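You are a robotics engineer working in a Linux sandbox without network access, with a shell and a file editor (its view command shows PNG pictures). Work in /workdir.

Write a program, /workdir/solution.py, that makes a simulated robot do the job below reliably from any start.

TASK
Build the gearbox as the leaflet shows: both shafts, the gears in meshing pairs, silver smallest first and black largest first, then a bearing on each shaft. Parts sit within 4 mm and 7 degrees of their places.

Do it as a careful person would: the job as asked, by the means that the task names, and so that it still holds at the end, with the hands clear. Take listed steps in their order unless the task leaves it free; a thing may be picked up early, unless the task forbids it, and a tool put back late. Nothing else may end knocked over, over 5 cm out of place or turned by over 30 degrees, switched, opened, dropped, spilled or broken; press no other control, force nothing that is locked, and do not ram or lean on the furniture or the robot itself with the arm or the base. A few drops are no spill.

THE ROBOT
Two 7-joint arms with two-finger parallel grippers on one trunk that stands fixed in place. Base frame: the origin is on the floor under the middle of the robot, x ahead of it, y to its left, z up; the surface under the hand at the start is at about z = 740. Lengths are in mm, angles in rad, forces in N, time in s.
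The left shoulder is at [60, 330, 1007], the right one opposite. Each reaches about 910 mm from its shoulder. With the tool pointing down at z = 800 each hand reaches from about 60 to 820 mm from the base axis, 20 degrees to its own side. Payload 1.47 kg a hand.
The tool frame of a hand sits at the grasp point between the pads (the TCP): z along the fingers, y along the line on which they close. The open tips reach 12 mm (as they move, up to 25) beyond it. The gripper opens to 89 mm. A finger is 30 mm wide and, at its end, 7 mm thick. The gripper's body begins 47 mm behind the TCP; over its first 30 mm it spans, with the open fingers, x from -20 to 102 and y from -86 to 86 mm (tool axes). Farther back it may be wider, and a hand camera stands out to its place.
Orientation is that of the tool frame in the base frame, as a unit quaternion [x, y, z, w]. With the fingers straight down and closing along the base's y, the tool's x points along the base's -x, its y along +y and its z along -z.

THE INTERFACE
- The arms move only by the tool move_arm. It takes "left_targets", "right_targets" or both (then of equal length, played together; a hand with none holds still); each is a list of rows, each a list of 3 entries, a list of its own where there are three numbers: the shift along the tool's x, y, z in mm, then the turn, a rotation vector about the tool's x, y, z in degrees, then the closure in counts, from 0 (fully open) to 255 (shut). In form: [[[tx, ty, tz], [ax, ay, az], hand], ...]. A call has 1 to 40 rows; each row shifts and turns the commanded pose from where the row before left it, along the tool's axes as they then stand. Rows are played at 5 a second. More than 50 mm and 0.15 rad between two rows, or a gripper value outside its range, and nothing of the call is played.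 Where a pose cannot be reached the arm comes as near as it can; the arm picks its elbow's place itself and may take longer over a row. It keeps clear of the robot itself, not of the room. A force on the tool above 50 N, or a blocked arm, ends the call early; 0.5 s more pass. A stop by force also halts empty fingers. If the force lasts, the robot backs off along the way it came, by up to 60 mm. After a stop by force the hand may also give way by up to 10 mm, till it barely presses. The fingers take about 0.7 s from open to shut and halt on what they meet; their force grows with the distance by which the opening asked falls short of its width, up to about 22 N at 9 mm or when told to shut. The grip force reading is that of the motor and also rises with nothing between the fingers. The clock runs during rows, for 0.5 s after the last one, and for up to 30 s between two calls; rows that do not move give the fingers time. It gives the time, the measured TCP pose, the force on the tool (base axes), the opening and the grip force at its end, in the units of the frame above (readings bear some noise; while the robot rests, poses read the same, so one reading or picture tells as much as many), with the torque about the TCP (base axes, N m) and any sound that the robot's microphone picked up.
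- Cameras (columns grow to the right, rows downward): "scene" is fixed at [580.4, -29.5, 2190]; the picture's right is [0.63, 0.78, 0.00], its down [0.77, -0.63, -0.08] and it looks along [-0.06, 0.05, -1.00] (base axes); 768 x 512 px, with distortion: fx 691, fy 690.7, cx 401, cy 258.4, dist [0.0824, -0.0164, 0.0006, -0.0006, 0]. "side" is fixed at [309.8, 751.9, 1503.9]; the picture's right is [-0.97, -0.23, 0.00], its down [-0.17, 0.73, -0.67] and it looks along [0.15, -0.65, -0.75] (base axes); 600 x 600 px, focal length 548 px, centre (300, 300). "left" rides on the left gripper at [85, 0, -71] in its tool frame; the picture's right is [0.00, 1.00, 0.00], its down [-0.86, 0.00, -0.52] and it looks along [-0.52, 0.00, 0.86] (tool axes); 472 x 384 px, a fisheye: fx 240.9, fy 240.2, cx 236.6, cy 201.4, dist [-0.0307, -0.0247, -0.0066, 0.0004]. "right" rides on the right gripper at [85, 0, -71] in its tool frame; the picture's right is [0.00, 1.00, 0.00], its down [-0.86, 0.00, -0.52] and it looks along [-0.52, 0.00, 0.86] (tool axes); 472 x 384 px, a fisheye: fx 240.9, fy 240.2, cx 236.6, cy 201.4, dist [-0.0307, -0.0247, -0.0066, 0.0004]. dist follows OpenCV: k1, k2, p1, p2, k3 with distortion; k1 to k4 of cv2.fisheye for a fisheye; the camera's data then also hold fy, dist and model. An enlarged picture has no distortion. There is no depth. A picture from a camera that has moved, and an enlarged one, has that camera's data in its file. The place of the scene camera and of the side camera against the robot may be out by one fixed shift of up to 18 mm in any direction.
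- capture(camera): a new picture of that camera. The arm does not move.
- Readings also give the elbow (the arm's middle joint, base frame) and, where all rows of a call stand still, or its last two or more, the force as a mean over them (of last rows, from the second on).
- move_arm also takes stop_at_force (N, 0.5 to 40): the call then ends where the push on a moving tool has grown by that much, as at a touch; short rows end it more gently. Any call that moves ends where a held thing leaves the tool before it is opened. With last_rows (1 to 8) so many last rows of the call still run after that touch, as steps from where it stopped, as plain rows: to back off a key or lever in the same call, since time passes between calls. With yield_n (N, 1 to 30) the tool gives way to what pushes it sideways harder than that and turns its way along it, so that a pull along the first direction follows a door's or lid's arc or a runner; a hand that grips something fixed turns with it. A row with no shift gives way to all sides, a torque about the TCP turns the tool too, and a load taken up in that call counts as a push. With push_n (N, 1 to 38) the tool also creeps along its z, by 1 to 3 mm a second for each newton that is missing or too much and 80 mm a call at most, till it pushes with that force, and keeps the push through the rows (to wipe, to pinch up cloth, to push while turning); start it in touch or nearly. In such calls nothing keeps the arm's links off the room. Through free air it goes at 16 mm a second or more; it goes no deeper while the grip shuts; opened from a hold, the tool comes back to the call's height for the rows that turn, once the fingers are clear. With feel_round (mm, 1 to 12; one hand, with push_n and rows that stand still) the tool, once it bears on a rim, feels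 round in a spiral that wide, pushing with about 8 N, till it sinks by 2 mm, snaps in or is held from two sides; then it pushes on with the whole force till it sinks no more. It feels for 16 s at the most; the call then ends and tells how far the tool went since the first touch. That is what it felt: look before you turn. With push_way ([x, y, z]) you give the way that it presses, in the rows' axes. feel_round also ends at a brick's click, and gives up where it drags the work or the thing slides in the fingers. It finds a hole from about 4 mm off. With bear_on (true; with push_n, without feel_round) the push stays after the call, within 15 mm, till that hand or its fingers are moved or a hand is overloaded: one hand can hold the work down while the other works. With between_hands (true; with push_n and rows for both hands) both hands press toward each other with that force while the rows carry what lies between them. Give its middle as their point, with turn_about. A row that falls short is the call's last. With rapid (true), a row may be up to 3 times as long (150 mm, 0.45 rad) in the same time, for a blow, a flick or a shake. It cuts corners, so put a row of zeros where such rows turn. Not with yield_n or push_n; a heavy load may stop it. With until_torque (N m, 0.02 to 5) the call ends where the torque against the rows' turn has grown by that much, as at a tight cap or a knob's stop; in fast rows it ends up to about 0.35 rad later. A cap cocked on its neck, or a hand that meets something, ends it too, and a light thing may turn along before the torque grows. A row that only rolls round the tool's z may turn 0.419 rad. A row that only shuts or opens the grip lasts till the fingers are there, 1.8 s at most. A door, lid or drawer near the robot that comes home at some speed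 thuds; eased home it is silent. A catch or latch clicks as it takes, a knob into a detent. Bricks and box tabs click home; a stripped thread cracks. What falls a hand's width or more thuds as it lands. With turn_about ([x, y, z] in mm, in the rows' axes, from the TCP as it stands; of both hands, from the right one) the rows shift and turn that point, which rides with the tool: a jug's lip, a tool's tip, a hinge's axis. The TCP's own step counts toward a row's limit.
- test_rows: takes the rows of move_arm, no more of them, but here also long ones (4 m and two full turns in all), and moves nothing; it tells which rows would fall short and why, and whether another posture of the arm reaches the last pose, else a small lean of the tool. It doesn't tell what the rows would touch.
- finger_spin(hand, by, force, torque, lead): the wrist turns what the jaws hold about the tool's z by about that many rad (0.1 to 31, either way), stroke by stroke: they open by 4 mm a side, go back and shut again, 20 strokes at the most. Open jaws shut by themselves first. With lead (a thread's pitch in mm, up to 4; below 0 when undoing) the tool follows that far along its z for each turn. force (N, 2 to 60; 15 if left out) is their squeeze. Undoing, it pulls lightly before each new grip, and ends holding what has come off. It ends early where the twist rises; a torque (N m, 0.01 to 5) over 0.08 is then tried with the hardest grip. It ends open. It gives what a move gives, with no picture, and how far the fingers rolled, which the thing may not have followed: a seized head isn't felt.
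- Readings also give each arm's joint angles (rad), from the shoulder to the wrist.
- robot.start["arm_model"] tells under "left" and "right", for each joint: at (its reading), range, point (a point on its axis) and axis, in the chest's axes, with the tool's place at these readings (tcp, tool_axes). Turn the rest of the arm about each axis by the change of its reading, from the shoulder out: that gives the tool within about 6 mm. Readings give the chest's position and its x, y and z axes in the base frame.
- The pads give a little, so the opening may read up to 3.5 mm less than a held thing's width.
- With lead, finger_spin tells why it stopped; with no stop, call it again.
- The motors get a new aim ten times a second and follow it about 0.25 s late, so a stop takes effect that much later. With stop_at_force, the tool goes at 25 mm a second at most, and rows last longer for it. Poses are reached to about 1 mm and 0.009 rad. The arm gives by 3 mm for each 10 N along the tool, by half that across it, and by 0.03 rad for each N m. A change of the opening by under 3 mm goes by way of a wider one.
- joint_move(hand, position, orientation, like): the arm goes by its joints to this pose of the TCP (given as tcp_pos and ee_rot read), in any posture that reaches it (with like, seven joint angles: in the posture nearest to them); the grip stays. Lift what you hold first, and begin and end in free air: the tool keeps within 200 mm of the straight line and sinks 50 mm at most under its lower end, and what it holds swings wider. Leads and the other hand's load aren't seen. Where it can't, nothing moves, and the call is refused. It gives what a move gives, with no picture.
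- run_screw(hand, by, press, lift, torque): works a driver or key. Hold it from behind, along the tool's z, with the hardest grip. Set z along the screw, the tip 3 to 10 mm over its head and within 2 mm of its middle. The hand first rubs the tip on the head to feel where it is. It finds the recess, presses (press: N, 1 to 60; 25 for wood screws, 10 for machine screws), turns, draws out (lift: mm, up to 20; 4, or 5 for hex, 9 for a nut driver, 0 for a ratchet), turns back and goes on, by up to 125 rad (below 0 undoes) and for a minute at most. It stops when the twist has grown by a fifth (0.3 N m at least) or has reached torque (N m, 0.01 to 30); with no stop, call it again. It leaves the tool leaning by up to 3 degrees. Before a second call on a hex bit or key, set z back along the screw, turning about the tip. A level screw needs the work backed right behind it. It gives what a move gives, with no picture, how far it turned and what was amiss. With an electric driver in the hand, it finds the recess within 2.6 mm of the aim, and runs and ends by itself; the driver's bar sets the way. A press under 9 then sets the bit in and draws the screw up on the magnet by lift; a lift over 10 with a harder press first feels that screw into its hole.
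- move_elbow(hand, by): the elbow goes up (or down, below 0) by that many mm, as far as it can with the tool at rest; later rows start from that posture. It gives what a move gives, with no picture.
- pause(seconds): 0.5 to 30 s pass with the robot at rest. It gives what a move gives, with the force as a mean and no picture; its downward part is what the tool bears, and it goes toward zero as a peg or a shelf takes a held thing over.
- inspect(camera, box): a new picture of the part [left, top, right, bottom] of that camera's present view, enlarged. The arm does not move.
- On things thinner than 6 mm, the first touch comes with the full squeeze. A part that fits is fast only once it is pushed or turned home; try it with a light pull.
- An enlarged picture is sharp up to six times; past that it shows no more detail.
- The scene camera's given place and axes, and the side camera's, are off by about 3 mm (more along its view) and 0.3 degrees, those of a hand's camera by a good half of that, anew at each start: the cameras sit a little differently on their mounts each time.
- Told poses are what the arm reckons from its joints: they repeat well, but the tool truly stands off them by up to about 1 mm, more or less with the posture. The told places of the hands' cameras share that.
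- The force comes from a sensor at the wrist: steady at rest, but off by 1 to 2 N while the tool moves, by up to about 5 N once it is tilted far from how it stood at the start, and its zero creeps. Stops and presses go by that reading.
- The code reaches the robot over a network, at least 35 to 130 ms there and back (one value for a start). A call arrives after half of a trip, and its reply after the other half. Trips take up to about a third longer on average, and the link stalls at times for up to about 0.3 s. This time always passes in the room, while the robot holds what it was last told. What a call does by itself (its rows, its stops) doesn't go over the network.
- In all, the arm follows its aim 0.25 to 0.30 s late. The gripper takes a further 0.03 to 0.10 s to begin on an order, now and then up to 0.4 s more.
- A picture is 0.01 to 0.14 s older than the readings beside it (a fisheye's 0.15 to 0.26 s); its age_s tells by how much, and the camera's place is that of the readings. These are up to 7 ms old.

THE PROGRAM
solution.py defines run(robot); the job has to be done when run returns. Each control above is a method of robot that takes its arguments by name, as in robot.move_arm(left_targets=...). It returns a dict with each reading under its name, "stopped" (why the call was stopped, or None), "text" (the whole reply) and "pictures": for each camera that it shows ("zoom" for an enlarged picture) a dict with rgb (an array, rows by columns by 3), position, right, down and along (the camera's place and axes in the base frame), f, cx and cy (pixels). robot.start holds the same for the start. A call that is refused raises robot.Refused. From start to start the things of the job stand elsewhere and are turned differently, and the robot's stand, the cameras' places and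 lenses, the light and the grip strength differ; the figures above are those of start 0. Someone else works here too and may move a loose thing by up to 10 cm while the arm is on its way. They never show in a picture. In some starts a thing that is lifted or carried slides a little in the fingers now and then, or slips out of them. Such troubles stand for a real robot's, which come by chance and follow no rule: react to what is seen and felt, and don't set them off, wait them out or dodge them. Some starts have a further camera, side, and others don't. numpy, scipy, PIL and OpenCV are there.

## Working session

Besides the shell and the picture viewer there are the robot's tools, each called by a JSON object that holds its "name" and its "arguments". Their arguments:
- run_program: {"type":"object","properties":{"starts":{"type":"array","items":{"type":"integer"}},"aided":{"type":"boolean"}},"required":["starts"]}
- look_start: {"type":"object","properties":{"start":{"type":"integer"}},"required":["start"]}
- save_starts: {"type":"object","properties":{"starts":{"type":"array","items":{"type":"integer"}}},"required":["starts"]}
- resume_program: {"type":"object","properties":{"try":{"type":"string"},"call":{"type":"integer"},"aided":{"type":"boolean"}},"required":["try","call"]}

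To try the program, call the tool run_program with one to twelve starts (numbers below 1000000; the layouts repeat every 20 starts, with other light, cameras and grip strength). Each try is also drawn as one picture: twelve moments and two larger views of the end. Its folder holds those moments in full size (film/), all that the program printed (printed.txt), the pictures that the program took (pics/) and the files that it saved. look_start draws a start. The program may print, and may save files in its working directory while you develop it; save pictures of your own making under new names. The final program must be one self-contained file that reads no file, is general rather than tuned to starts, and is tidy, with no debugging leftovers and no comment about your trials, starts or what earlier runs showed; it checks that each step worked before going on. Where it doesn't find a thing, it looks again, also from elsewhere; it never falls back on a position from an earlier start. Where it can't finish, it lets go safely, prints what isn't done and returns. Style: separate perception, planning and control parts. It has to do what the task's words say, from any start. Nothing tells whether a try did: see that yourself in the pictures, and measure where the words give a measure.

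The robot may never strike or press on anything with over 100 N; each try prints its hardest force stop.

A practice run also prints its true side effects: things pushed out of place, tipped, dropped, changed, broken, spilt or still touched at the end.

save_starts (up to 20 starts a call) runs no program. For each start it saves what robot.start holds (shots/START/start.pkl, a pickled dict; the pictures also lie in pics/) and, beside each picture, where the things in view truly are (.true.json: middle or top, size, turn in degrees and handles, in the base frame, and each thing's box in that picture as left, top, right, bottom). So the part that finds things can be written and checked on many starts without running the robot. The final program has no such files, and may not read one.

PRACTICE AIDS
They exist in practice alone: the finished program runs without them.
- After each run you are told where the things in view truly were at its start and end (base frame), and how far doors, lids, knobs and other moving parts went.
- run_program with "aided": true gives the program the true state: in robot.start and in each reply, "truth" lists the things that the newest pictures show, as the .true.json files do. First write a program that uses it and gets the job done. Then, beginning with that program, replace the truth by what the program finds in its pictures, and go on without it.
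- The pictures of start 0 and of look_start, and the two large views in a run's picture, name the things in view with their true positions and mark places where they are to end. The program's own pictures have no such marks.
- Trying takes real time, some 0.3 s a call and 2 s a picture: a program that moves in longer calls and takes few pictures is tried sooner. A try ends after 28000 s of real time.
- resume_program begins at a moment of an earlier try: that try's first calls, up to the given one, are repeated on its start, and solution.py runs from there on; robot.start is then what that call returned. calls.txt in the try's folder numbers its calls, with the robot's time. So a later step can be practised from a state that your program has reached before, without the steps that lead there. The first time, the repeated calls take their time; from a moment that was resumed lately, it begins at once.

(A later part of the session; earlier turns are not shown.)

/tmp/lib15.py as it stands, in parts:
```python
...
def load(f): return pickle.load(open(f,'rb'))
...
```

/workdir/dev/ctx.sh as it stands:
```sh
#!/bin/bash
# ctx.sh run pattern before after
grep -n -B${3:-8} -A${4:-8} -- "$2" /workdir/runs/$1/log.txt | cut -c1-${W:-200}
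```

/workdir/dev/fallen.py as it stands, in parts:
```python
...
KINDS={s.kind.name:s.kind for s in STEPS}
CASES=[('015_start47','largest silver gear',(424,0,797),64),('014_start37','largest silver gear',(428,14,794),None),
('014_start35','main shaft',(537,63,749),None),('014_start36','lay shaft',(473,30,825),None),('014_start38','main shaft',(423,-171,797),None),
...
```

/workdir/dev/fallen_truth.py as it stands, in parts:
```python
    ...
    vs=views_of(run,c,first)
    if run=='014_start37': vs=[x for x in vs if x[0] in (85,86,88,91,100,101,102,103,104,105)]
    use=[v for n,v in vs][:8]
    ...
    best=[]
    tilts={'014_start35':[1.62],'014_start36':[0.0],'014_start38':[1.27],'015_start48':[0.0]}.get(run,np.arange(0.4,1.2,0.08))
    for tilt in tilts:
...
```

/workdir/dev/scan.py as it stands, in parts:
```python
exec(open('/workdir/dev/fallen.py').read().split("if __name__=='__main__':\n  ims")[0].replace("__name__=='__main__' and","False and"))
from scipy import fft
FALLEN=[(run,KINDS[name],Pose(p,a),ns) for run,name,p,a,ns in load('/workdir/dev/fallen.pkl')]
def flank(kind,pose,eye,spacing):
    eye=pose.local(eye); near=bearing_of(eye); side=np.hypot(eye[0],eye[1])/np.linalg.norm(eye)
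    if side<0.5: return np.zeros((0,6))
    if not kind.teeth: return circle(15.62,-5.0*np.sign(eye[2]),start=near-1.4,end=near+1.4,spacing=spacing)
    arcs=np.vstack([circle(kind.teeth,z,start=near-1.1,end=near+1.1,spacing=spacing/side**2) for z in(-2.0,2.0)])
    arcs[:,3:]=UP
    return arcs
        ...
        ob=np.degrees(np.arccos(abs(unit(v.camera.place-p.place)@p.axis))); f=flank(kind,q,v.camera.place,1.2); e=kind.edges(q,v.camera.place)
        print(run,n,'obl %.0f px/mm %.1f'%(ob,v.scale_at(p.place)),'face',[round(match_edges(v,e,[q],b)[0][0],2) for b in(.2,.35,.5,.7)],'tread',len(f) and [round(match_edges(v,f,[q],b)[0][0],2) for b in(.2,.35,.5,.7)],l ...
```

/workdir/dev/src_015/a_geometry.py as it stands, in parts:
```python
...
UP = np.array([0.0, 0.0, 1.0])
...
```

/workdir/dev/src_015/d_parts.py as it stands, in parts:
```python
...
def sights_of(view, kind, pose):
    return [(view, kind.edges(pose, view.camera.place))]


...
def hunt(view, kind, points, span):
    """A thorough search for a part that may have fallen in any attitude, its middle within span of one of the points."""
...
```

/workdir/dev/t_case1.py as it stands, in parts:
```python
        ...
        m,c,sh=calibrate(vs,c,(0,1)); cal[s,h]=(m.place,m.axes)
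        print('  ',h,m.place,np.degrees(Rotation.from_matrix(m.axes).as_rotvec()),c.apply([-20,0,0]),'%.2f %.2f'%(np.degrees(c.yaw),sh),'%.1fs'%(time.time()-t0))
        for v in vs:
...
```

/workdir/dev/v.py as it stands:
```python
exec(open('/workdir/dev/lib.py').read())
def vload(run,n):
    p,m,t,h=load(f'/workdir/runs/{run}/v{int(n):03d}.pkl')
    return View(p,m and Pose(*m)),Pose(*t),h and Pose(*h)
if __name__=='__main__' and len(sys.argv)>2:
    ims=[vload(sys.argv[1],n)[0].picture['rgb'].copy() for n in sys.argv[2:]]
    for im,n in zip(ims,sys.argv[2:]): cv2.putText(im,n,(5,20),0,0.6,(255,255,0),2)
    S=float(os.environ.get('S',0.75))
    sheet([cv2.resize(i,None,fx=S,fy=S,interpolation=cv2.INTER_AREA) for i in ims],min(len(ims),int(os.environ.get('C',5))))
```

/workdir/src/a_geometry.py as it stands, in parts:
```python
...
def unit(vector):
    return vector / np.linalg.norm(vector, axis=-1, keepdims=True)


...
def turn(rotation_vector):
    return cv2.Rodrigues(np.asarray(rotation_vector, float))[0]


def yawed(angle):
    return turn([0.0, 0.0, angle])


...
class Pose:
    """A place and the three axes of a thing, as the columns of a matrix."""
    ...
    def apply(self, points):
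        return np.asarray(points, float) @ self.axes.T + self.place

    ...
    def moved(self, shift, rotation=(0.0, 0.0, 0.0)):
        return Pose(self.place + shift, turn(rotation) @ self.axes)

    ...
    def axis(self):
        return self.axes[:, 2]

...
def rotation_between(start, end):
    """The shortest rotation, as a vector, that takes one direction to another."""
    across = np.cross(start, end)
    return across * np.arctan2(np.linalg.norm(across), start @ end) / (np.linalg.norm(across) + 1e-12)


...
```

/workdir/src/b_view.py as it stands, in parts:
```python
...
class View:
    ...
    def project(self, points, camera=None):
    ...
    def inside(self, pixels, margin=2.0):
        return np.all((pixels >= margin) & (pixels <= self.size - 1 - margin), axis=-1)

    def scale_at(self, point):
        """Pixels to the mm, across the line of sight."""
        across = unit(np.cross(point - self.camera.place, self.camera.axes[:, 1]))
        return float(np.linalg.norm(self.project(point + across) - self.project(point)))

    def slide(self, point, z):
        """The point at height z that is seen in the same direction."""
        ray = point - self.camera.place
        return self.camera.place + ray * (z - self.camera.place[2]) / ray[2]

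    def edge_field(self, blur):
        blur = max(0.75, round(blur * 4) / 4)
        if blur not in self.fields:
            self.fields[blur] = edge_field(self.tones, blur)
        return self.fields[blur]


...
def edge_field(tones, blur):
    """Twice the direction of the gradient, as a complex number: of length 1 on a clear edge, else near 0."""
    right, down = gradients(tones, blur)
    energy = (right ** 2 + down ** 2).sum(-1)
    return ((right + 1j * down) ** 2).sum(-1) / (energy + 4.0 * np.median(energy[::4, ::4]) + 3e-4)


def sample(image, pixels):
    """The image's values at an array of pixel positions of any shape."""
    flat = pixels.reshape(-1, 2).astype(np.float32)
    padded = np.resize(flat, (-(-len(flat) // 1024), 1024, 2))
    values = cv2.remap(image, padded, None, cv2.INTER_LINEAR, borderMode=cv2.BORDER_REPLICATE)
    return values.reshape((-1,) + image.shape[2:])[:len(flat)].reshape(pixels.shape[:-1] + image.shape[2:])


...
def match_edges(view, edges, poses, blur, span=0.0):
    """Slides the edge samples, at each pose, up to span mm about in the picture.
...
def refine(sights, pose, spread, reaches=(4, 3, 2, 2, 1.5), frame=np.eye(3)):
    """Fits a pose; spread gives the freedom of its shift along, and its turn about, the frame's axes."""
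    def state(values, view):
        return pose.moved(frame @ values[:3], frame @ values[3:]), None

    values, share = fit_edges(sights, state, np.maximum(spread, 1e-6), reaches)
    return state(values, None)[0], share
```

```bash
cd /workdir; cat > dev/hunt.py <<'E'
exec(open('/workdir/dev/scan.py').read().split("def flank")[0])
P=dict(scale=1.8,blur=0.5,tol=1.6,dstep=1.06,most=1.2)
def scan(view, kind, point, radius, heights, count):
    """Tries a part in every attitude, at every spot within radius of point and between two heights.

    The picture is first redrawn as with a stereographic lens, in which a thing looks alike everywhere.
    Returns the best matches as scores and poses.
    """
    eye, wheel = view.camera.place, isinstance(kind, Wheel)
    distance, scale = np.linalg.norm(point - eye), P['scale'] if wheel else P['scale']/1.6
    camera = Pose(eye, turn(rotation_between(UP, unit(point - eye))))
    size = cv2.getOptimalDFTSize(int(2 * (radius + kind.extent) * scale))
    x, y = np.meshgrid(*[(np.arange(size) - size // 2) / (2 * scale * distance)] * 2)
    rays = np.stack([2 * x, 2 * y, 1.0 - x * x - y * y], -1) @ camera.axes.T
    pixels = view.project(eye + rays)
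    tones = sample(cv2.GaussianBlur(view.tones, (0, 0), 0.3 * view.scale_at(point) / scale), pixels)
    field = edge_field(tones, P['blur']*P['scale']) * view.inside(pixels)
    spectrum = cv2.dft(np.dstack([field.real, field.imag]))
    near, far = (np.linalg.norm(view.slide(point, z) - eye) for z in heights[::-1])
    best, which, tried = np.zeros((size, size), np.float32), np.zeros((size, size), np.int32), []
    slants = np.arccos(np.arange(1.0, np.cos(P['most']), -P['tol'] / kind.radius)) if wheel else np.radians([10, 20, 30, 38, 46, 54, 63, 75, 90, 105, 117, 126, 134])
    for slant in slants:
        axes = turn([0.0, np.pi - slant, 0.0])
        pose = Pose(distance * UP - axes @ kind.middle, axes)
        edges = kind.edges(camera * pose, eye, 1.5)
        start, end = (pose.apply(edges[:, :3] + step * edges[:, 3:]) for step in (0.0, 0.05))
        start, end = (points[:, :2] @ [1.0, 1.0j] / points[:, 2] * scale * distance for points in (start, end))
        normals = -((end - start) / np.abs(end - start)) ** 2 / len(edges)
        reach = (kind.radius * (1.0 - np.cos(slant)) + 3.0 * np.sin(slant)) if wheel else 0.45 * kind.extent * np.sin(slant)
        for roll in np.linspace(0.0, 2 * np.pi, 1 + int(2 * np.pi * reach / P['tol']), endpoint=False):
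            for away in np.geomspace(near, far, 1 + int(np.log(far / near) / np.log(P['dstep']))):
                cells = start * np.exp(1j * roll) * distance / away
                kernel = np.zeros((size, size), np.complex64)
                np.add.at(kernel, (np.rint(cells.imag).astype(int), np.rint(cells.real).astype(int)), normals * np.exp(2j * roll))
                product = cv2.mulSpectrums(spectrum, cv2.dft(kernel.view(np.float32).reshape(size, size, 2)), 0, conjB=True)
                score = cv2.idft(product, flags=cv2.DFT_SCALE)[..., 0]
                np.putmask(which, score > best, len(tried))
                np.maximum(best, score, out=best)
                tried.append((away, yawed(roll) @ axes))
    best[np.hypot(x, y) * 2 * distance > radius] = 0.0
    matches = []
    for cell in sorted(zip(*np.nonzero((best == maximum_filter(best, 9)) & (best > 0.0))), key=lambda cell: -best[cell])[:count]:
        away, axes = tried[which[cell]]
        axes = turn(rotation_between(camera.axis, unit(rays[cell]))) @ camera.axes @ axes
        matches.append((float(best[cell]), Pose(eye + away * rays[cell] - axes @ kind.middle, axes)))
    P['n']=len(tried); P['size']=size
    return matches
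def err(v,kind,p,q):
    a,b=p.apply(kind.middle),q.apply(kind.middle); r=unit(a-v.camera.place); d=b-a
    c=abs(p.axis@q.axis) if isinstance(kind,Wheel) else p.axis@q.axis
    m=q.axis-2*(q.axis@r)*r; c2=abs(p.axis@m) if isinstance(kind,Wheel) else p.axis@m
    return np.linalg.norm(d-(d@r)*r),d@r,np.degrees(np.arccos(min(1,c))),np.degrees(np.arccos(min(1,c2)))
SETS={'015_start47':[65,66,71,80,94,99,101,103,121,128,130],'014_start37':[86,91,102,100],'014_start35':[13,14,21,26,27,8],'014_start36':[17,22,23,24,25,29],'014_start38':[11,13,15,26,28,30],'015_start48':[56]}
if __name__=='__main__' and len(sys.argv)>1:
  cv2.setNumThreads(1)
  for a in sys.argv[2:]: k,x=a.split('='); P[k]=float(x)
  for i in map(int,sys.argv[1]):
    run,kind,p,ns=FALLEN[i]
    for n in SETS[run]:
        v=vload(run,n)[0]; m=p.apply(kind.middle); ob=np.degrees(np.arccos(abs(unit(v.camera.place-m)@p.axis)))
        hs=(781,825) if isinstance(kind,Wheel) else (747,775) if m[2]<770 else (781,835)
        t=time.time(); ms=scan(v,kind,m+[15,-12,0],60,hs,40); t=time.time()-t
        es=[err(v,kind,p,q) for _,q in ms]; hit=[k for k,e in enumerate(es) if e[0]<4 and min(e[2:])<15]
        print(run[-2:],n,'obl %.0f'%ob,'n',P['n'],P['size'],'%.0fs'%t,'top',np.array([s for s,_ in ms[:3]]),'hit',hit[:1],hit and ('%.2f'%ms[hit[0]][0],np.array(es[hit[0]]).round(1)),flush=True)
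E
(python3 dev/hunt.py 015 > /tmp/a.txt & python3 dev/hunt.py 234 > /tmp/b.txt; wait); cat /tmp/a.txt /tmp/b.txt
```

```text
47 65 obl 44 n 1815 320 2s top [0.53 0.48 0.42] hit [0] ('0.53', array([ 1.4,  6.4,  5.8, 87.4]))
47 66 obl 18 n 1815 320 2s top [0.53 0.51 0.49] hit [2] ('0.49', array([ 1.3, -3.6,  9.7, 37.9]))
47 71 obl 67 n 1815 320 2s top [0.53 0.51 0.48] hit [1] ('0.51', array([ 1.8,  5.1,  2.2, 47. ]))
47 80 obl 72 n 1815 320 2s top [0.43 0.4  0.38] hit [5] ('0.35', array([ 1.8, 12.2,  6.4, 42.2]))
47 94 obl 46 n 1815 320 2s top [0.5  0.47 0.46] hit [0] ('0.50', array([ 0.5, 11. ,  5. , 86.1]))
47 99 obl 24 n 1815 320 2s top [0.48 0.46 0.42] hit [17] ('0.34', array([ 3.7, -0.6, 62.2, 13.7]))
47 101 obl 65 n 1815 320 2s top [0.53 0.52 0.42] hit [1] ('0.52', array([ 0.8,  7.5,  5.2, 49. ]))
47 103 obl 37 n 1815 320 1s top [0.45 0.45 0.45] hit [0] ('0.45', array([ 0.6,  9.5,  2.9, 74.1]))
47 121 obl 54 n 1815 320 1s top [0.57 0.52 0.45] hit [0] ('0.57', array([ 1.9,  9. ,  6.3, 68.5]))
47 128 obl 66 n 1815 320 1s top [0.56 0.54 0.48] hit [0] ('0.56', array([ 0.5, -2. ,  2.1, 47.7]))
47 130 obl 54 n 1815 320 2s top [0.51 0.46 0.46] hit [5] ('0.45', array([ 0.8,  1.1,  3. , 72.7]))
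37 86 obl 8 n 1815 320 2s top [0.47 0.4  0.39] hit [] []
37 91 obl 50 n 1815 320 2s top [0.54 0.5  0.43] hit [1] ('0.50', array([ 0.5, 12.1,  2.9, 81.8]))
37 102 obl 44 n 1815 320 2s top [0.62 0.47 0.43] hit [1] ('0.47', array([ 0.6, 10. ,  4.5, 87.1]))
37 100 obl 57 n 1089 320 1s top [0.53 0.52 0.47] hit [1] ('0.52', array([ 1.9, 18.5,  4.8, 70.3]))
48 56 obl 22 n 894 300 1s top [0.68 0.66 0.44] hit [1] ('0.66', array([ 1.4,  6.3, 10.9, 54.1]))
35 13 obl 82 n 2715 256 1s top [0.49 0.44 0.44] hit [11] ('0.37', array([ 1.1, -1.1,  6.8, 22.8]))
35 14 obl 85 n 2715 256 1s top [0.6  0.44 0.44] hit [21] ('0.38', array([1.1, 2.2, 5.1, 5.1]))
35 21 obl 64 n 2715 256 2s top [0.54 0.52 0.43] hit [7] ('0.38', array([ 0.5, -6.5,  1.4, 52.5]))
35 26 obl 72 n 2715 256 1s top [0.58 0.52 0.49] hit [4] ('0.48', array([ 3.7, -7.5,  4.2, 32.7]))
35 27 obl 77 n 2715 256 1s top [0.51 0.42 0.41] hit [17] ('0.36', array([ 0.4, -4.2,  2.7, 28.6]))
35 8 obl 88 n 1810 256 1s top [0.62 0.57 0.47] hit [] []
36 17 obl 25 n 4115 250 2s top [0.57 0.56 0.52] hit [] []
36 22 obl 32 n 4938 250 3s top [0.59 0.58 0.56] hit [11] ('0.51', array([  0.6,  29.7,   6.5, 110. ]))
36 23 obl 32 n 4938 250 3s top [0.64 0.63 0.6 ] hit [6] ('0.56', array([  1.1,  23.7,   5.6, 109.7]))
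36 24 obl 8 n 4115 250 3s top [0.61 0.6  0.56] hit [1] ('0.60', array([  1.5,  20.1,   2.3, 162.3]))
36 25 obl 25 n 4115 250 3s top [0.6  0.54 0.52] hit [16] ('0.47', array([  1.1,  25.2,   5.6, 125. ]))
36 29 obl 12 n 4938 250 3s top [0.6  0.58 0.53] hit [5] ('0.51', array([  0.4,   9.7,   4. , 158.7]))
38 11 obl 73 n 4525 256 2s top [0.68 0.67 0.61] hit [26] ('0.42', array([ 1.4, 13.2,  3. , 31.7]))
38 13 obl 83 n 5430 256 3s top [0.63 0.5  0.48] hit [] []
38 15 obl 74 n 4525 256 2s top [0.63 0.57 0.51] hit [17] ('0.40', array([  2.3, -21.2,  12.1,  43.3]))
38 26 obl 87 n 5430 256 3s top [0.64 0.63 0.63] hit [] []
38 28 obl 69 n 5430 256 3s top [0.63 0.57 0.57] hit [] []
38 30 obl 62 n 4525 256 2s top [0.64 0.62 0.57] hit [] []
```

```bash
cd /workdir; cat > dev/hunt.py <<'E'
exec(open('/workdir/dev/scan.py').read().split("def flank")[0])
P=dict(scale=1.8,blur=0.9,tol=1.6,dstep=1.06,most=1.2,k=3,sscale=1.5)
def scan(view, kind, point, radius, heights):
    eye, wheel = view.camera.place, isinstance(kind, Wheel)
    distance, scale = np.linalg.norm(point - eye), P['scale'] if wheel else P['sscale']
    camera = Pose(eye, turn(rotation_between(UP, unit(point - eye))))
    size = cv2.getOptimalDFTSize(int(2 * (radius + kind.extent) * scale))
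    x, y = np.meshgrid(*[(np.arange(size) - size // 2) / (2 * scale * distance)] * 2)
    rays = np.stack([2 * x, 2 * y, 1.0 - x * x - y * y], -1) @ camera.axes.T
    pixels = view.project(eye + rays)
    tones = sample(cv2.GaussianBlur(view.tones, (0, 0), 0.3 * view.scale_at(point) / scale), pixels)
    field = edge_field(tones, P['blur']) * view.inside(pixels)
    spectrum = cv2.dft(np.dstack([field.real, field.imag]))
    near, far = (np.linalg.norm(view.slide(point, z) - eye) for z in heights[::-1])
    slants = np.arccos(np.arange(1.0, np.cos(P['most']), -P['tol'] / kind.radius)) if wheel else np.radians([10, 17, 24, 31, 38, 46, 54, 63, 75, 90, 105, 117, 126, 134])
    matches = []; P['n']=0
    for slant in slants:
        best, which, tried = np.zeros((size, size), np.float32), np.zeros((size, size), np.int32), []
        axes = turn([0.0, np.pi - slant, 0.0])
        pose = Pose(distance * UP - axes @ kind.middle, axes)
        edges = kind.edges(camera * pose, eye, 1.5)
        start, end = (pose.apply(edges[:, :3] + step * edges[:, 3:]) for step in (0.0, 0.05))
        start, end = (points[:, :2] @ [1.0, 1.0j] / points[:, 2] * scale * distance for points in (start, end))
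        normals = -((end - start) / np.abs(end - start)) ** 2 / len(edges)
        reach = (kind.radius * (1.0 - np.cos(slant)) + 3.0 * np.sin(slant)) if wheel else 0.7 * kind.extent * np.sin(slant)
        for roll in np.linspace(0.0, 2 * np.pi, 1 + int(2 * np.pi * reach / P['tol']), endpoint=False):
            for away in np.geomspace(near, far, 1 + int(np.log(far / near) / np.log(P['dstep']))):
                cells = start * np.exp(1j * roll) * distance / away
                kernel = np.zeros((size, size), np.complex64)
                np.add.at(kernel, (np.rint(cells.imag).astype(int), np.rint(cells.real).astype(int)), normals * np.exp(2j * roll))
                product = cv2.mulSpectrums(spectrum, cv2.dft(kernel.view(np.float32).reshape(size, size, 2)), 0, conjB=True)
                score = cv2.idft(product, flags=cv2.DFT_SCALE)[..., 0]
                np.putmask(which, score > best, len(tried))
                np.maximum(best, score, out=best)
                tried.append((away, yawed(roll) @ axes))
        best[np.hypot(x, y) * 2 * distance > radius] = 0.0
        for cell in sorted(zip(*np.nonzero((best == maximum_filter(best, 15)) & (best > 0.0))), key=lambda cell: -best[cell])[:int(P['k'])]:
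            away, axes = tried[which[cell]]
            axes = turn(rotation_between(camera.axis, unit(rays[cell]))) @ camera.axes @ axes
            matches.append((float(best[cell]), Pose(eye + away * rays[cell] - axes @ kind.middle, axes)))
        P['n']+=len(tried)
    P['size']=size
    return matches
def err(v,kind,p,q):
    a,b=p.apply(kind.middle),q.apply(kind.middle); r=unit(a-v.camera.place); d=b-a
    c=abs(p.axis@q.axis) if isinstance(kind,Wheel) else p.axis@q.axis
    return np.linalg.norm(d-(d@r)*r),d@r,np.degrees(np.arccos(min(1,c)))
def polish(view,kind,pose):
    ray=unit(pose.place-view.camera.place); frame=turn(rotation_between(UP,ray))
    pose=refine(sights_of(view,kind,pose),pose,[2,2,8,.1,.1,.1],np.linspace(max(1.5,view.scale_at(pose.place)),1.5,5),frame)[0]
    return match_edges(*sights_of(view,kind,pose)[0],[pose],0.2)[0][0],pose
SETS={'015_start47':[65,66,71,80,94,99,101,103,121,128,130],'014_start37':[86,91,102,100],'014_start35':[13,14,21,26,27,8],'014_start36':[17,22,23,24,25,29],'014_start38':[11,13,15,26,28,30],'015_start48':[56]}
if __name__=='__main__' and len(sys.argv)>1 and sys.argv[0].endswith('hunt.py'):
  cv2.setNumThreads(1)
  for a in sys.argv[2:]: k,x=a.split('='); P[k]=float(x)
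  for i in map(int,sys.argv[1]):
    run,kind,p,ns=FALLEN[i]; out={}
    for n in SETS[run]:
        v=vload(run,n)[0]; m=p.apply(kind.middle); ob=np.degrees(np.arccos(abs(unit(v.camera.place-m)@p.axis)))
        hs=(781,825) if isinstance(kind,Wheel) else (747,775) if m[2]<770 else (781,835)
        t=time.time(); ms=scan(v,kind,m+[15,-12,0],60,hs); t=time.time()-t
        t2=time.time(); ms=sorted([polish(v,kind,q)+(s,) for s,q in ms],key=lambda m:-m[0]); t2=time.time()-t2
        es=[err(v,kind,p,q) for _,q,_ in ms]; hit=[k for k,e in enumerate(es) if e[0]<4 and e[2]<12]; out[n]=[(s,q.place,q.axes) for s,q,_ in ms]
        print(run[-2:],n,'obl %.0f'%ob,'n',P['n'],P['size'],'%.0fs %.0fs'%(t,t2),'false',np.array([m[0] for k,m in enumerate(ms) if es[k][0]>4][:3]),'hit',hit[:1],hit and ('%.2f %.2f'%(ms[hit[0]][0],ms[hit[0]][2]),np.array(es[hit[0]]).round(1)),flush=True)
    pickle.dump(out,open(f'/tmp/cand{i}.pkl','wb'))
E
(python3 dev/hunt.py 0152 > /tmp/a.txt & python3 dev/hunt.py 34 > /tmp/b.txt; wait); cat /tmp/a.txt /tmp/b.txt
```

```text
47 65 obl 44 n 1815 320 1s 0s false [0.38 0.36 0.36] hit [0] ('0.51 0.53', array([1. , 2.3, 4.3]))
47 66 obl 18 n 1815 320 1s 0s false [0.4  0.4  0.39] hit [0] ('0.61 0.49', array([ 0.3, -0.8,  1.7]))
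47 71 obl 67 n 1815 320 1s 0s false [0.39 0.38 0.37] hit [0] ('0.67 0.51', array([ 1.5, -0.4,  0.6]))
47 80 obl 72 n 1815 320 1s 0s false [0.34 0.33 0.32] hit [0] ('0.61 0.35', array([1.5, 0.1, 0.4]))
47 94 obl 46 n 1815 320 1s 0s false [0.37 0.37 0.33] hit [0] ('0.50 0.50', array([0.2, 3.4, 4.2]))
47 99 obl 24 n 1815 320 1s 0s false [0.42 0.39 0.36] hit [9] ('0.33 0.33', array([ 2.1, 10.8,  9.4]))
47 101 obl 65 n 1815 320 1s 0s false [0.43 0.42 0.38] hit [0] ('0.62 0.49', array([ 0.4, -0.1,  0.8]))
47 103 obl 37 n 1815 320 1s 0s false [0.42 0.38 0.35] hit [0] ('0.59 0.41', array([ 0.6, -1.2,  0.4]))
47 121 obl 54 n 1815 320 1s 0s false [0.38 0.38 0.35] hit [0] ('0.70 0.56', array([ 1.2, -0.2,  0.4]))
47 128 obl 66 n 1815 320 1s 0s false [0.41 0.4  0.39] hit [0] ('0.69 0.46', array([0.6, 0.2, 0.4]))
47 130 obl 54 n 1815 320 1s 0s false [0.41 0.4  0.4 ] hit [0] ('0.63 0.45', array([ 0.6, -0.5,  0.5]))
37 86 obl 8 n 1815 320 1s 0s false [0.39 0.36 0.33] hit [] []
37 91 obl 50 n 1815 320 1s 0s false [0.39 0.38 0.35] hit [0] ('0.57 0.42', array([1.1, 0.2, 3.8]))
37 102 obl 44 n 1815 320 1s 0s false [0.43 0.42 0.42] hit [0] ('0.47 0.47', array([0.5, 2.9, 3.8]))
37 100 obl 57 n 1089 320 1s 0s false [0.49 0.48 0.44] hit [0] ('0.51 0.46', array([ 1.3, 13.5,  6.2]))
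48 56 obl 22 n 894 300 1s 0s false [0.65 0.61 0.6 ] hit [0] ('0.67 0.66', array([0. , 0.1, 0.2]))
35 13 obl 82 n 4377 360 5s 0s false [0.49 0.45 0.39] hit [1] ('0.49 0.45', array([1. , 4. , 1.3]))
35 14 obl 85 n 4377 360 5s 0s false [0.52 0.49 0.47] hit [0] ('0.55 0.47', array([0.4, 1.7, 0.4]))
35 21 obl 64 n 4377 360 5s 0s false [0.4  0.4  0.38] hit [0] ('0.50 0.38', array([0.5, 0.4, 0.4]))
35 26 obl 72 n 4377 360 5s 0s false [0.46 0.45 0.44] hit [12] ('0.41 0.47', array([ 2. , 11.2,  5.2]))
35 27 obl 77 n 4377 360 5s 0s false [0.42 0.4  0.39] hit [0] ('0.58 0.41', array([ 0.9, -0.5,  0.3]))
35 8 obl 88 n 2918 360 3s 0s false [0.54 0.53 0.52] hit [11] ('0.43 0.41', array([0.6, 3.9, 1.1]))
36 17 obl 25 n 6615 360 7s 0s false [0.59 0.47 0.44] hit [0] ('0.68 0.59', array([0.3, 0.6, 0.2]))
36 22 obl 32 n 7938 360 8s 0s false [0.58 0.51 0.5 ] hit [9] ('0.38 0.53', array([ 1.5, 30.1,  6.3]))
36 23 obl 32 n 7938 360 8s 0s false [0.55 0.48 0.48] hit [0] ('0.63 0.54', array([0.6, 1.3, 0.2]))
36 24 obl 8 n 6615 360 7s 0s false [0.52 0.49 0.49] hit [1] ('0.50 0.65', array([ 1.6, 18.5,  1.2]))
36 25 obl 25 n 6615 360 7s 0s false [0.58 0.49 0.49] hit [] []
36 29 obl 12 n 7938 360 9s 0s false [0.47 0.44 0.41] hit [0] ('0.50 0.59', array([ 0.7, 19. ,  2.1]))
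38 11 obl 73 n 7295 360 8s 0s false [0.57 0.54 0.53] hit [8] ('0.40 0.49', array([ 2. , 10.8,  3.3]))
38 13 obl 83 n 8754 360 10s 0s false [0.46 0.45 0.45] hit [] []
38 15 obl 74 n 7295 360 8s 0s false [0.5  0.43 0.41] hit [0] ('0.56 0.46', array([0.5, 2.6, 0.4]))
38 26 obl 87 n 8754 360 10s 0s false [0.58 0.52 0.47] hit [] []
38 28 obl 69 n 8754 360 10s 0s false [0.58 0.52 0.52] hit [] []
38 30 obl 62 n 7295 360 8s 0s false [0.59 0.55 0.52] hit [11] ('0.45 0.38', array([0.5, 0.7, 0.7]))
```

```bash
cd /workdir; cat > dev/hunt2.py <<'E'
exec(open('/workdir/dev/hunt.py').read().split("if __name__=='__main__' and len(sys.argv)>1 and sys.argv[0]")[0])
import itertools
def shows(view,kind,pose):
    return view.inside(view.project(pose.apply(kind.middle))) and (isinstance(kind,Shaft) or abs(unit(view.camera.place-pose.place)@pose.axis)>0.27)
def triangulate(views,source,kind,pose):
    views=[v for v in views if shows(v,kind,pose)]
    if len(views)<2: return 0,pose,[]
    poses=[pose.moved(way*unit(pose.apply(kind.middle)-source.camera.place)) for way in np.arange(-24.0,24.1,2.0)]
    total=sum(np.array([s for s,_ in match_edges(v,kind.edges(pose,v.camera.place,2.5),poses,0.6,1.0)]) for v in views)
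    pose=poses[int(np.argmax(total))]
    for reaches in ((5,4,3),(3,2,1.5,1.5)):
        pose=refine([(v,kind.edges(pose,v.camera.place)) for v in views],pose,[2,2,2,.08,.08,.08],reaches)[0]
    sc=sorted((match_edges(*sights_of(v,kind,pose)[0],[pose],0.2,0.4)[0][0] for v in views),reverse=True)
    return sc[1],pose,sc
GROUPS={0:[(66,71,80,94),(99,101,103,128),(66,99,80,130)],1:[(86,91,102),(86,91,100)],2:[(13,14,21),(26,27,8),(13,14,21,26)],3:[(17,22,23,25),(22,25,29)],4:[(11,13,15),(11,13,15,30),(26,28,30)]}
cv2.setNumThreads(1)
for i in map(int,sys.argv[1]):
    run,kind,p,ns=FALLEN[i]; C=load(f'/tmp/cand{i}.pkl')
    for g in GROUPS[i]:
        vs=[vload(run,n)[0] for n in g]; t=time.time()
        R=sorted([triangulate(vs,v,kind,Pose(a,b)) for n,v in zip(g,vs) for s,a,b in C[n][:14]],key=lambda r:-r[0])
        good=[np.linalg.norm(r[1].apply(kind.middle)-p.apply(kind.middle))<4 for r in R]
        print(run[-2:],g,'%.0fs'%(time.time()-t))
        for r in [r for r,o in zip(R,good) if o][:1]: print('    TRUE',np.array(r[2]),np.array(err(vs[0],kind,p,r[1])))
        for r in [r for r,o in zip(R,good) if not o][:3]: print('   false',np.array(r[2]),r[1].apply(kind.middle)-p.apply(kind.middle),r[1].place,r[1].axis)
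E
(python3 dev/hunt2.py 012 > /tmp/a.txt & python3 dev/hunt2.py 34 > /tmp/b.txt; wait); cat /tmp/a.txt /tmp/b.txt
```

```text
47 (66, 71, 80, 94) 4s
    TRUE [0.64 0.62 0.59 0.35] [ 0.95 -0.88  0.26]
   false [0.29 0.26 0.14 0.09] [ 33.   -32.42  13.02] [456.22 -32.42 809.94] [-0.14 -0.11  0.98]
   false [0.24 0.21 0.2  0.16] [ 33.43 -30.97  13.43] [456.66 -30.98 810.35] [ 0.05 -0.14  0.99]
   false [0.25 0.21 0.21 0.15] [ 32.56 -31.19  12.21] [455.78 -31.2  809.13] [ 0.18 -0.26  0.95]
47 (99, 101, 103, 128) 3s
    TRUE [0.69 0.63 0.56 0.38] [ 0.33 -0.2   0.83]
   false [0.37 0.27 0.04] [ 3.28 -6.96  0.86] [426.5   -6.97 797.78] [-0.37  0.92  0.13]
   false [0.34 0.26 0.04] [ 2.13 -7.05  2.97] [425.35  -7.06 799.88] [-0.28  0.95  0.12]
   false [0.4  0.24] [ 37.6  -37.55   9.54] [460.82 -37.55 806.46] [-0.61  0.68  0.4 ]
47 (66, 99, 80, 130) 3s
    TRUE [0.62 0.61 0.41 0.41] [ 0.19 -0.6   1.23]
   false [0.29 0.28 0.15 0.09] [ 33.05 -31.75  12.45] [456.27 -31.76 809.37] [0.06 0.15 0.99]
   false [0.37 0.23] [ 36.06 -23.83  10.26] [459.29 -23.84 807.18] [-0.38 -0.88  0.26]
   false [0.41 0.22 0.18] [ 1.75 -0.2   4.37] [424.97  -0.21 801.28] [ 0.08 -0.91  0.42]
37 (86, 91, 102) 2s
    TRUE [0.56 0.56 0.25] [ 0.4  -0.77  3.66]
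   false [0.41 0.39 0.03] [34.29 65.82 -5.33] [462.02  79.99 788.25] [-0.25  0.1   0.96]
   false [0.41 0.39 0.04] [33.86 66.56 -5.07] [461.59  80.73 788.52] [-0.2   0.01  0.98]
   false [0.39 0.39 0.07] [29.38 57.41  8.02] [457.11  71.58 801.6 ] [-0.16 -0.06  0.99]
37 (86, 91, 100) 2s
    TRUE [0.57 0.56 0.24] [ 0.79 -0.7   3.8 ]
   false [0.31 0.29 0.11] [  9.84   3.   -23.22] [437.58  17.17 770.36] [ 0.47 -0.19  0.86]
   false [0.33 0.26 0.18] [  9.88   2.73 -20.48] [437.61  16.89 773.1 ] [ 0.77 -0.11  0.63]
   false [0.27 0.21 0.08] [ 40.91 -40.48  15.97] [468.65 -26.31 809.55] [-0.61 -0.34  0.72]
35 (13, 14, 21) 2s
    TRUE [0.56 0.56 0.48] [0.13 0.12 0.15]
   false [0.39 0.37 0.13] [-35.9   -6.33 -19.3 ] [528.51  76.2  727.47] [-0.81 -0.58  0.04]
   false [0.34 0.31 0.17] [-0.16  1.21  9.16] [517.17  90.82 750.07] [ 0.57 -0.79  0.22]
   false [ 0.47  0.3  -0.04] [ 17.36 -25.86 -30.8 ] [549.96  40.77 683.92] [ 0.12 -0.11  0.99]
35 (26, 27, 8) 2s
    TRUE [0.56 0.45 0.34] [0.94 0.39 0.55]
   false [0.41 0.34 0.15] [ 10.29 -28.22  21.37] [566.39  25.88 742.97] [-0.57  0.25  0.78]
   false [0.48 0.33 0.06] [ 16.57  43.29 -14.22] [579.45 105.29 755.84] [-0.77  0.02 -0.64]
   false [0.49 0.3  0.02] [  9.27  15.38 -10.1 ] [571.8   76.89 760.33] [-0.76  0.04 -0.65]
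35 (13, 14, 21, 26) 3s
    TRUE [0.56 0.56 0.42 0.32] [ 0.13 -0.83  1.63]
   false [0.45 0.44 0.12 0.07] [ -4.51 -52.88 -15.06] [558.66  27.77 745.01] [-0.78 -0.53 -0.35]
   false [0.4  0.4  0.21 0.14] [-35.52  -6.11 -13.1 ] [529.12  76.13 734.31] [-0.82 -0.57  0.02]
   false [0.39 0.38 0.22 0.15] [-2.56  2.53 -9.87] [515.13  92.73 744.36] [ 0.56 -0.81 -0.18]
36 (17, 22, 23, 25) 6s
    TRUE [0.67 0.6  0.57 0.57] [ 0.13 -0.18  0.12]
   false [0.65 0.48 0.09 0.04] [ 86.5   -4.2  -40.87] [577.67  29.73 762.39] [-0.63 -0.14  0.76]
   false [0.42 0.36 0.3  0.26] [ -5.92   6.28 -25.67] [474.42  39.77 771.94] [-0.26 -0.13  0.96]
   false [0.46 0.35 0.05 0.03] [ 87.34 -13.72 -44.51] [578.69  25.98 760.82] [-0.64 -0.34  0.69]
36 (22, 25, 29) 3s
    TRUE [0.71 0.59 0.57] [ 0.04 -0.21  0.11]
   false [0.53 0.38 0.08] [ -4.52  -1.16 -50.14] [465.99  28.86 746.36] [ 0.08 -0.01  1.  ]
   false [0.48 0.36 0.19] [ -4.88  48.7  -21.38] [469.07  75.72 775.17] [-0.04  0.1   0.99]
   false [0.39 0.35 0.23] [  0.3    7.42 -20.35] [468.09  42.7  777.03] [ 0.18 -0.19  0.97]
38 (11, 13, 15) 2s
    TRUE [0.65 0.53 0.53] [0.07 0.16 0.1 ]
   false [0.45 0.45 0.34] [19.98 48.44  6.81] [ 451.75 -113.6   771.79] [-0.27 -0.26  0.93]
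   false [0.41 0.38 0.29] [22.21 43.36 -4.95] [ 456.99 -112.36  763.66] [-0.36 -0.45  0.82]
   false [0.43 0.38 0.3 ] [12.72 46.04  6.48] [ 451.33 -113.82  775.06] [-0.47 -0.32  0.82]
38 (11, 13, 15, 30) 3s
    TRUE [0.67 0.55 0.51 0.44] [ 0.06 -0.01  0.12]
   false [0.44 0.41 0.34 0.26] [19.   48.25  8.47] [ 450.85 -113.92  773.43] [-0.27 -0.26  0.93]
   false [0.42 0.38 0.3  0.23] [21.85 42.97 -4.  ] [ 456.62 -112.36  764.82] [-0.36 -0.46  0.81]
   false [0.5  0.38 0.34 0.29] [27.27 40.06 10.06] [ 454.81 -116.01  776.37] [-0.14 -0.44  0.89]
38 (26, 28, 30) 2s
    TRUE [0.48 0.44 0.43] [0.31 0.16 0.1 ]
   false [0.56 0.53 0.31] [38.44 29.52 10.1 ] [ 453.81 -157.82  777.78] [0.21 0.48 0.85]
   false [0.48 0.48 0.24] [32.29 25.54 17.08] [ 455.96 -154.76  780.94] [-0.03  0.28  0.96]
   false [0.49 0.46 0.3 ] [34.15 27.64 15.38] [ 454.98 -156.24  780.54] [0.05 0.38 0.92]
```

```bash
cd /workdir; W=260 dev/ctx.sh 015_start49 "tilt 40" 3 6 | head -40; W=200 dev/ctx.sh 015_start45 "met something" 12 1 | head -50
```

```text
172-  see_fitted <small silver gear [410.29 -32.4  800.64] tilt 0.3 yaw 79.6 sc 0.42>
173-  check OK small silver gear on the main seat <[410.29 -32.4  800.64] tilt 0.3 yaw 79.6> off [-0.02 -0.24  0.64] cpu 37
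174-  play l t228 n7 <[291.39 -42.44 905.  ] tilt 0.0 yaw 75.0> err [-0.59  0.14 -0.1 ]/0.2 j7 2.31 el 1301 F [-1. -0.  0.] op 87.8 
175-  look_at v037
176-  parts_on [<large black gear [291.33 -43.48 747.  ] tilt 0.0 yaw 62.5 sc 0.61>]
177-  find <large black gear [291.33 -43.48 747.  ] tilt 0.0 yaw 62.5 sc 0.62>
178-  choose 120 options, best 2.0, took 2.0
179-  play l t240 n37 <[291.33 -43.48 829.65] tilt 0.0 yaw -170.0> err [-0.53  1.28 -0.35]/0.1 j7 -1.92 el 1292 F [-1. -0. -0.] op 67.9 
180-  look_at v038
181-  choose 123 options, best -3.1, took -3.1
182-  approach [<[291.16 -42.94 764.65] tilt 0.0 yaw -169.9>, <large black gear [291.16 -42.94 747.  ] tilt 0.0 yaw -162.4 sc 0.61>]
183-  play l t246 n17 <[291.16 -42.94 764.65] tilt 0.0 yaw -169.9> err [ 1.44 -0.96  4.65]/0.3 j7 -1.91 el 1275 F [-0.  0.  2.] op 68.2 stopped in row 17 (left hand): changed by as much as was asked; 
184:  !! pick Setback('the fingers met something on the way to the large black gear')
185-  play l t247 n1 <[292.6 -43.9 769.3] tilt 0.0 yaw -169.9> err [-0.9  1.  -0.7]/0.1 j7 -1.91 el 1275 F [-1. -0.  1.] op 76.3 
--
317-  look_at v064
318-  parts_on [<smallest black gear [ 233.26 -303.39  747.  ] tilt 0.0 yaw -105.4 sc 0.60>]
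319-  find <smallest black gear [ 233.26 -303.39  747.  ] tilt 0.0 yaw -85.5 sc 0.60>
320-  can_follow NO <[ 233.26 -303.39  766.24] tilt 0.0 yaw -5.5>
321-  can_follow NO <[ 233.26 -303.39  766.24] tilt 0.0 yaw 14.5>
322-  can_follow NO <[ 233.26 -303.39  766.24] tilt 0.0 yaw 174.5>
323-  choose 234 options, best 3.2, took 8.1
324-  play r t416 n15 <[ 237.32 -305.32  831.24] tilt 0.0 yaw -25.5> err [-0.02  0.22 -0.14]/0.2 j7 1.00 el 1170 F [ 0.  0. -0.] op 55.6 
325-  look_at v065
326-  choose 234 options, best 2.6, took 3.0
327-  approach [<[ 237.42 -305.56  766.24] tilt 0.0 yaw -25.3>, <smallest black gear [ 233.36 -303.64  747.  ] tilt 0.0 yaw -45.3 sc 0.66>]
328-  play r t421 n17 <[ 237.42 -305.56  766.24] tilt 0.0 yaw -25.3> err [ 0.38 -0.24  4.66]/0.3 j7 1.33 el 1104 F [ 0. -0.  0.] op 55.6 stopped in row 17 (right hand): changed by as much as was asked
329:  !! pick Setback('the fingers met something on the way to the smallest black gear')
330-  play r t422 n1 <[ 237.8 -305.8  770.9] tilt 0.0 yaw -25.3> err [0. 0. 0.]/0.3 j7 1.33 el 1105 F [ 0. -0.  0.] op 63.7 
331-  play r t424 n6 <[ 237.8 -305.8  905. ] tilt 0.0 yaw -25.3> err [-0.2  0.6  0. ]/0.3 j7 1.33 el 1069 F [0. 0. 0.] op 63.7 
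332-  play r t426 n4 <[ 233.26 -303.39  905.  ] tilt 0.0 yaw -30.0> err [ 0.24 -0.21 -0.6 ]/0.1 j7 1.40 el 1071 F [0. 0. 0.] op 88.5 
333-  look_at v066
334-  parts_on [<smallest black gear [ 233.27 -303.73  747.  ] tilt 0.0 yaw -45.4 sc 0.60>]
335-  find <smallest black gear [ 233.27 -303.73  747.  ] tilt 0.0 yaw -45.4 sc 0.60>
336-  choose 234 options, best 9.0, took 9.1
337-  play r t432 n15 <[ 236.98 -301.18  831.24] tilt 0.0 yaw 34.6> err [-0.58 -0.02  0.16]/0.3 j7 -0.03 el 1171 F [0. 0. 0.] op 55.6 
338-  look_at v067
339-  choose 234 options, best 3.9, took 4.1
340-  approach [<[ 237.06 -301.22  766.24] tilt 0.0 yaw 34.7>, <smallest black gear [ 233.36 -303.78  747.  ] tilt 0.0 yaw 14.7 sc 0.65>]
341-  play r t437 n18 <[ 237.06 -301.22  766.24] tilt 0.0 yaw 34.7> err [ 0.34 -0.58  4.46]/0.3 j7 0.31 el 1118 F [-1.  0.  3.] op 55.6 stopped in row 18 (right hand): changed by as much as was asked;
342:  !! pick Setback('the fingers met something on the way to the smallest black gear')
343-  play r t438 n1 <[ 237.4 -301.8  770.7] tilt 0.0 yaw 34.7> err [-0.1  0.1  0. ]/0.3 j7 0.31 el 1117 F [-0.  0.  0.] op 63.7 
344-  play r t440 n6 <[ 237.4 -301.8  905. ] tilt 0.0 yaw 34.7> err [-0.2  0.8 -0.4]/0.3 j7 0.29 el 1076 F [-0.  0.  0.] op 63.7 
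345-  play r t441 n4 <[ 233.27 -303.73  905.  ] tilt 0.0 yaw 30.0> err [ 0.33 -0.17  0.5 ]/0.3 j7 0.35 el 1074 F [-0.  0.  0.] op 88.5 
346-  look_at v068
347-  parts_on [<smallest black gear [ 233.27 -303.28  747.  ] tilt 0.0 yaw 54.6 sc 0.57>]
348-  find <smallest black gear [ 233.27 -303.28  747.  ] tilt 0.0 yaw 14.8 sc 0.57>
349-  choose 234 options, best 17.4, took 17.4
350-  play r t447 n16 <[ 235.15 -307.37  831.24] tilt 0.0 yaw 114.8> err [ 0.05 -0.23  0.06]/0.2 j7 -1.34 el 1136 F [0. 0. 0.] op 55.6 
351-  look_at v069
```

```bash
cd /workdir; grep -n -E "bearing" runs/015_start49/log.txt | cut -c1-230 | sed -n 1,14p; grep -n "met something" runs/015_start45/log.txt | wc -l; C=5 S=0.6 python3 dev/v.py 015_start45 37 64 66 68
```

```text
10:  parts_on [<ball bearing [ 647.54 -226.69  754.  ] tilt 0.0 yaw 56.4 sc 0.98>, <ball bearing [573.83 280.87 745.  ] tilt 0.0 yaw -66.0 sc 0.98>, <smallest silver gear [340.53 111.12 747.  ] tilt 0.0 yaw -44.7 sc 0.84>, <lay sh
328:  parts_on [<ball bearing [ 646.9  -226.49  746.8 ] tilt 39.9 yaw 62.8 sc 0.97>]
329:  find <ball bearing [ 646.9  -226.49  746.8 ] tilt 39.9 yaw 62.8 sc 0.97>
336:  parts_on [<ball bearing [573.59 283.96 745.  ] tilt 0.0 yaw 91.0 sc 0.99>]
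337:  find <ball bearing [573.59 283.96 745.  ] tilt 0.0 yaw 91.0 sc 0.99>
342:  approach [<[573.53 283.37 766.9 ] tilt 0.0 yaw 71.7>, <ball bearing [573.53 283.37 745.  ] tilt 0.0 yaw 71.7 sc 0.99>]
369:  parts_on [<ball bearing [422.31 117.71 754.  ] tilt 0.0 yaw 87.8 sc 0.98>]
370:  find <ball bearing [422.32 117.71 754.  ] tilt 0.0 yaw 59.7 sc 0.98>
375:  approach [<[422.01 117.89 775.9 ] tilt 0.0 yaw 57.0>, <ball bearing [422.01 117.89 754.  ] tilt 0.0 yaw 47.0 sc 0.99>]
384:  see_held <ball bearing [ 522.41 -162.29  884.51] tilt 0.2 yaw 51.7 sc 0.91>
395:  see_fitted <ball bearing [ 522.11 -160.88  840.65] tilt 0.2 yaw 75.2 sc 0.73>
396:  check OK ball bearing on the main seat <[ 522.11 -160.88  840.65] tilt 0.2 yaw 75.2> off [ 0.24 -0.05  0.65] cpu 69
400:  parts_on [<ball bearing [ 646.58 -228.43  745.  ] tilt 0.0 yaw -33.3 sc 0.95>]
401:  find <ball bearing [ 646.58 -228.43  745.  ] tilt 0.0 yaw -33.3 sc 0.95>
7
```

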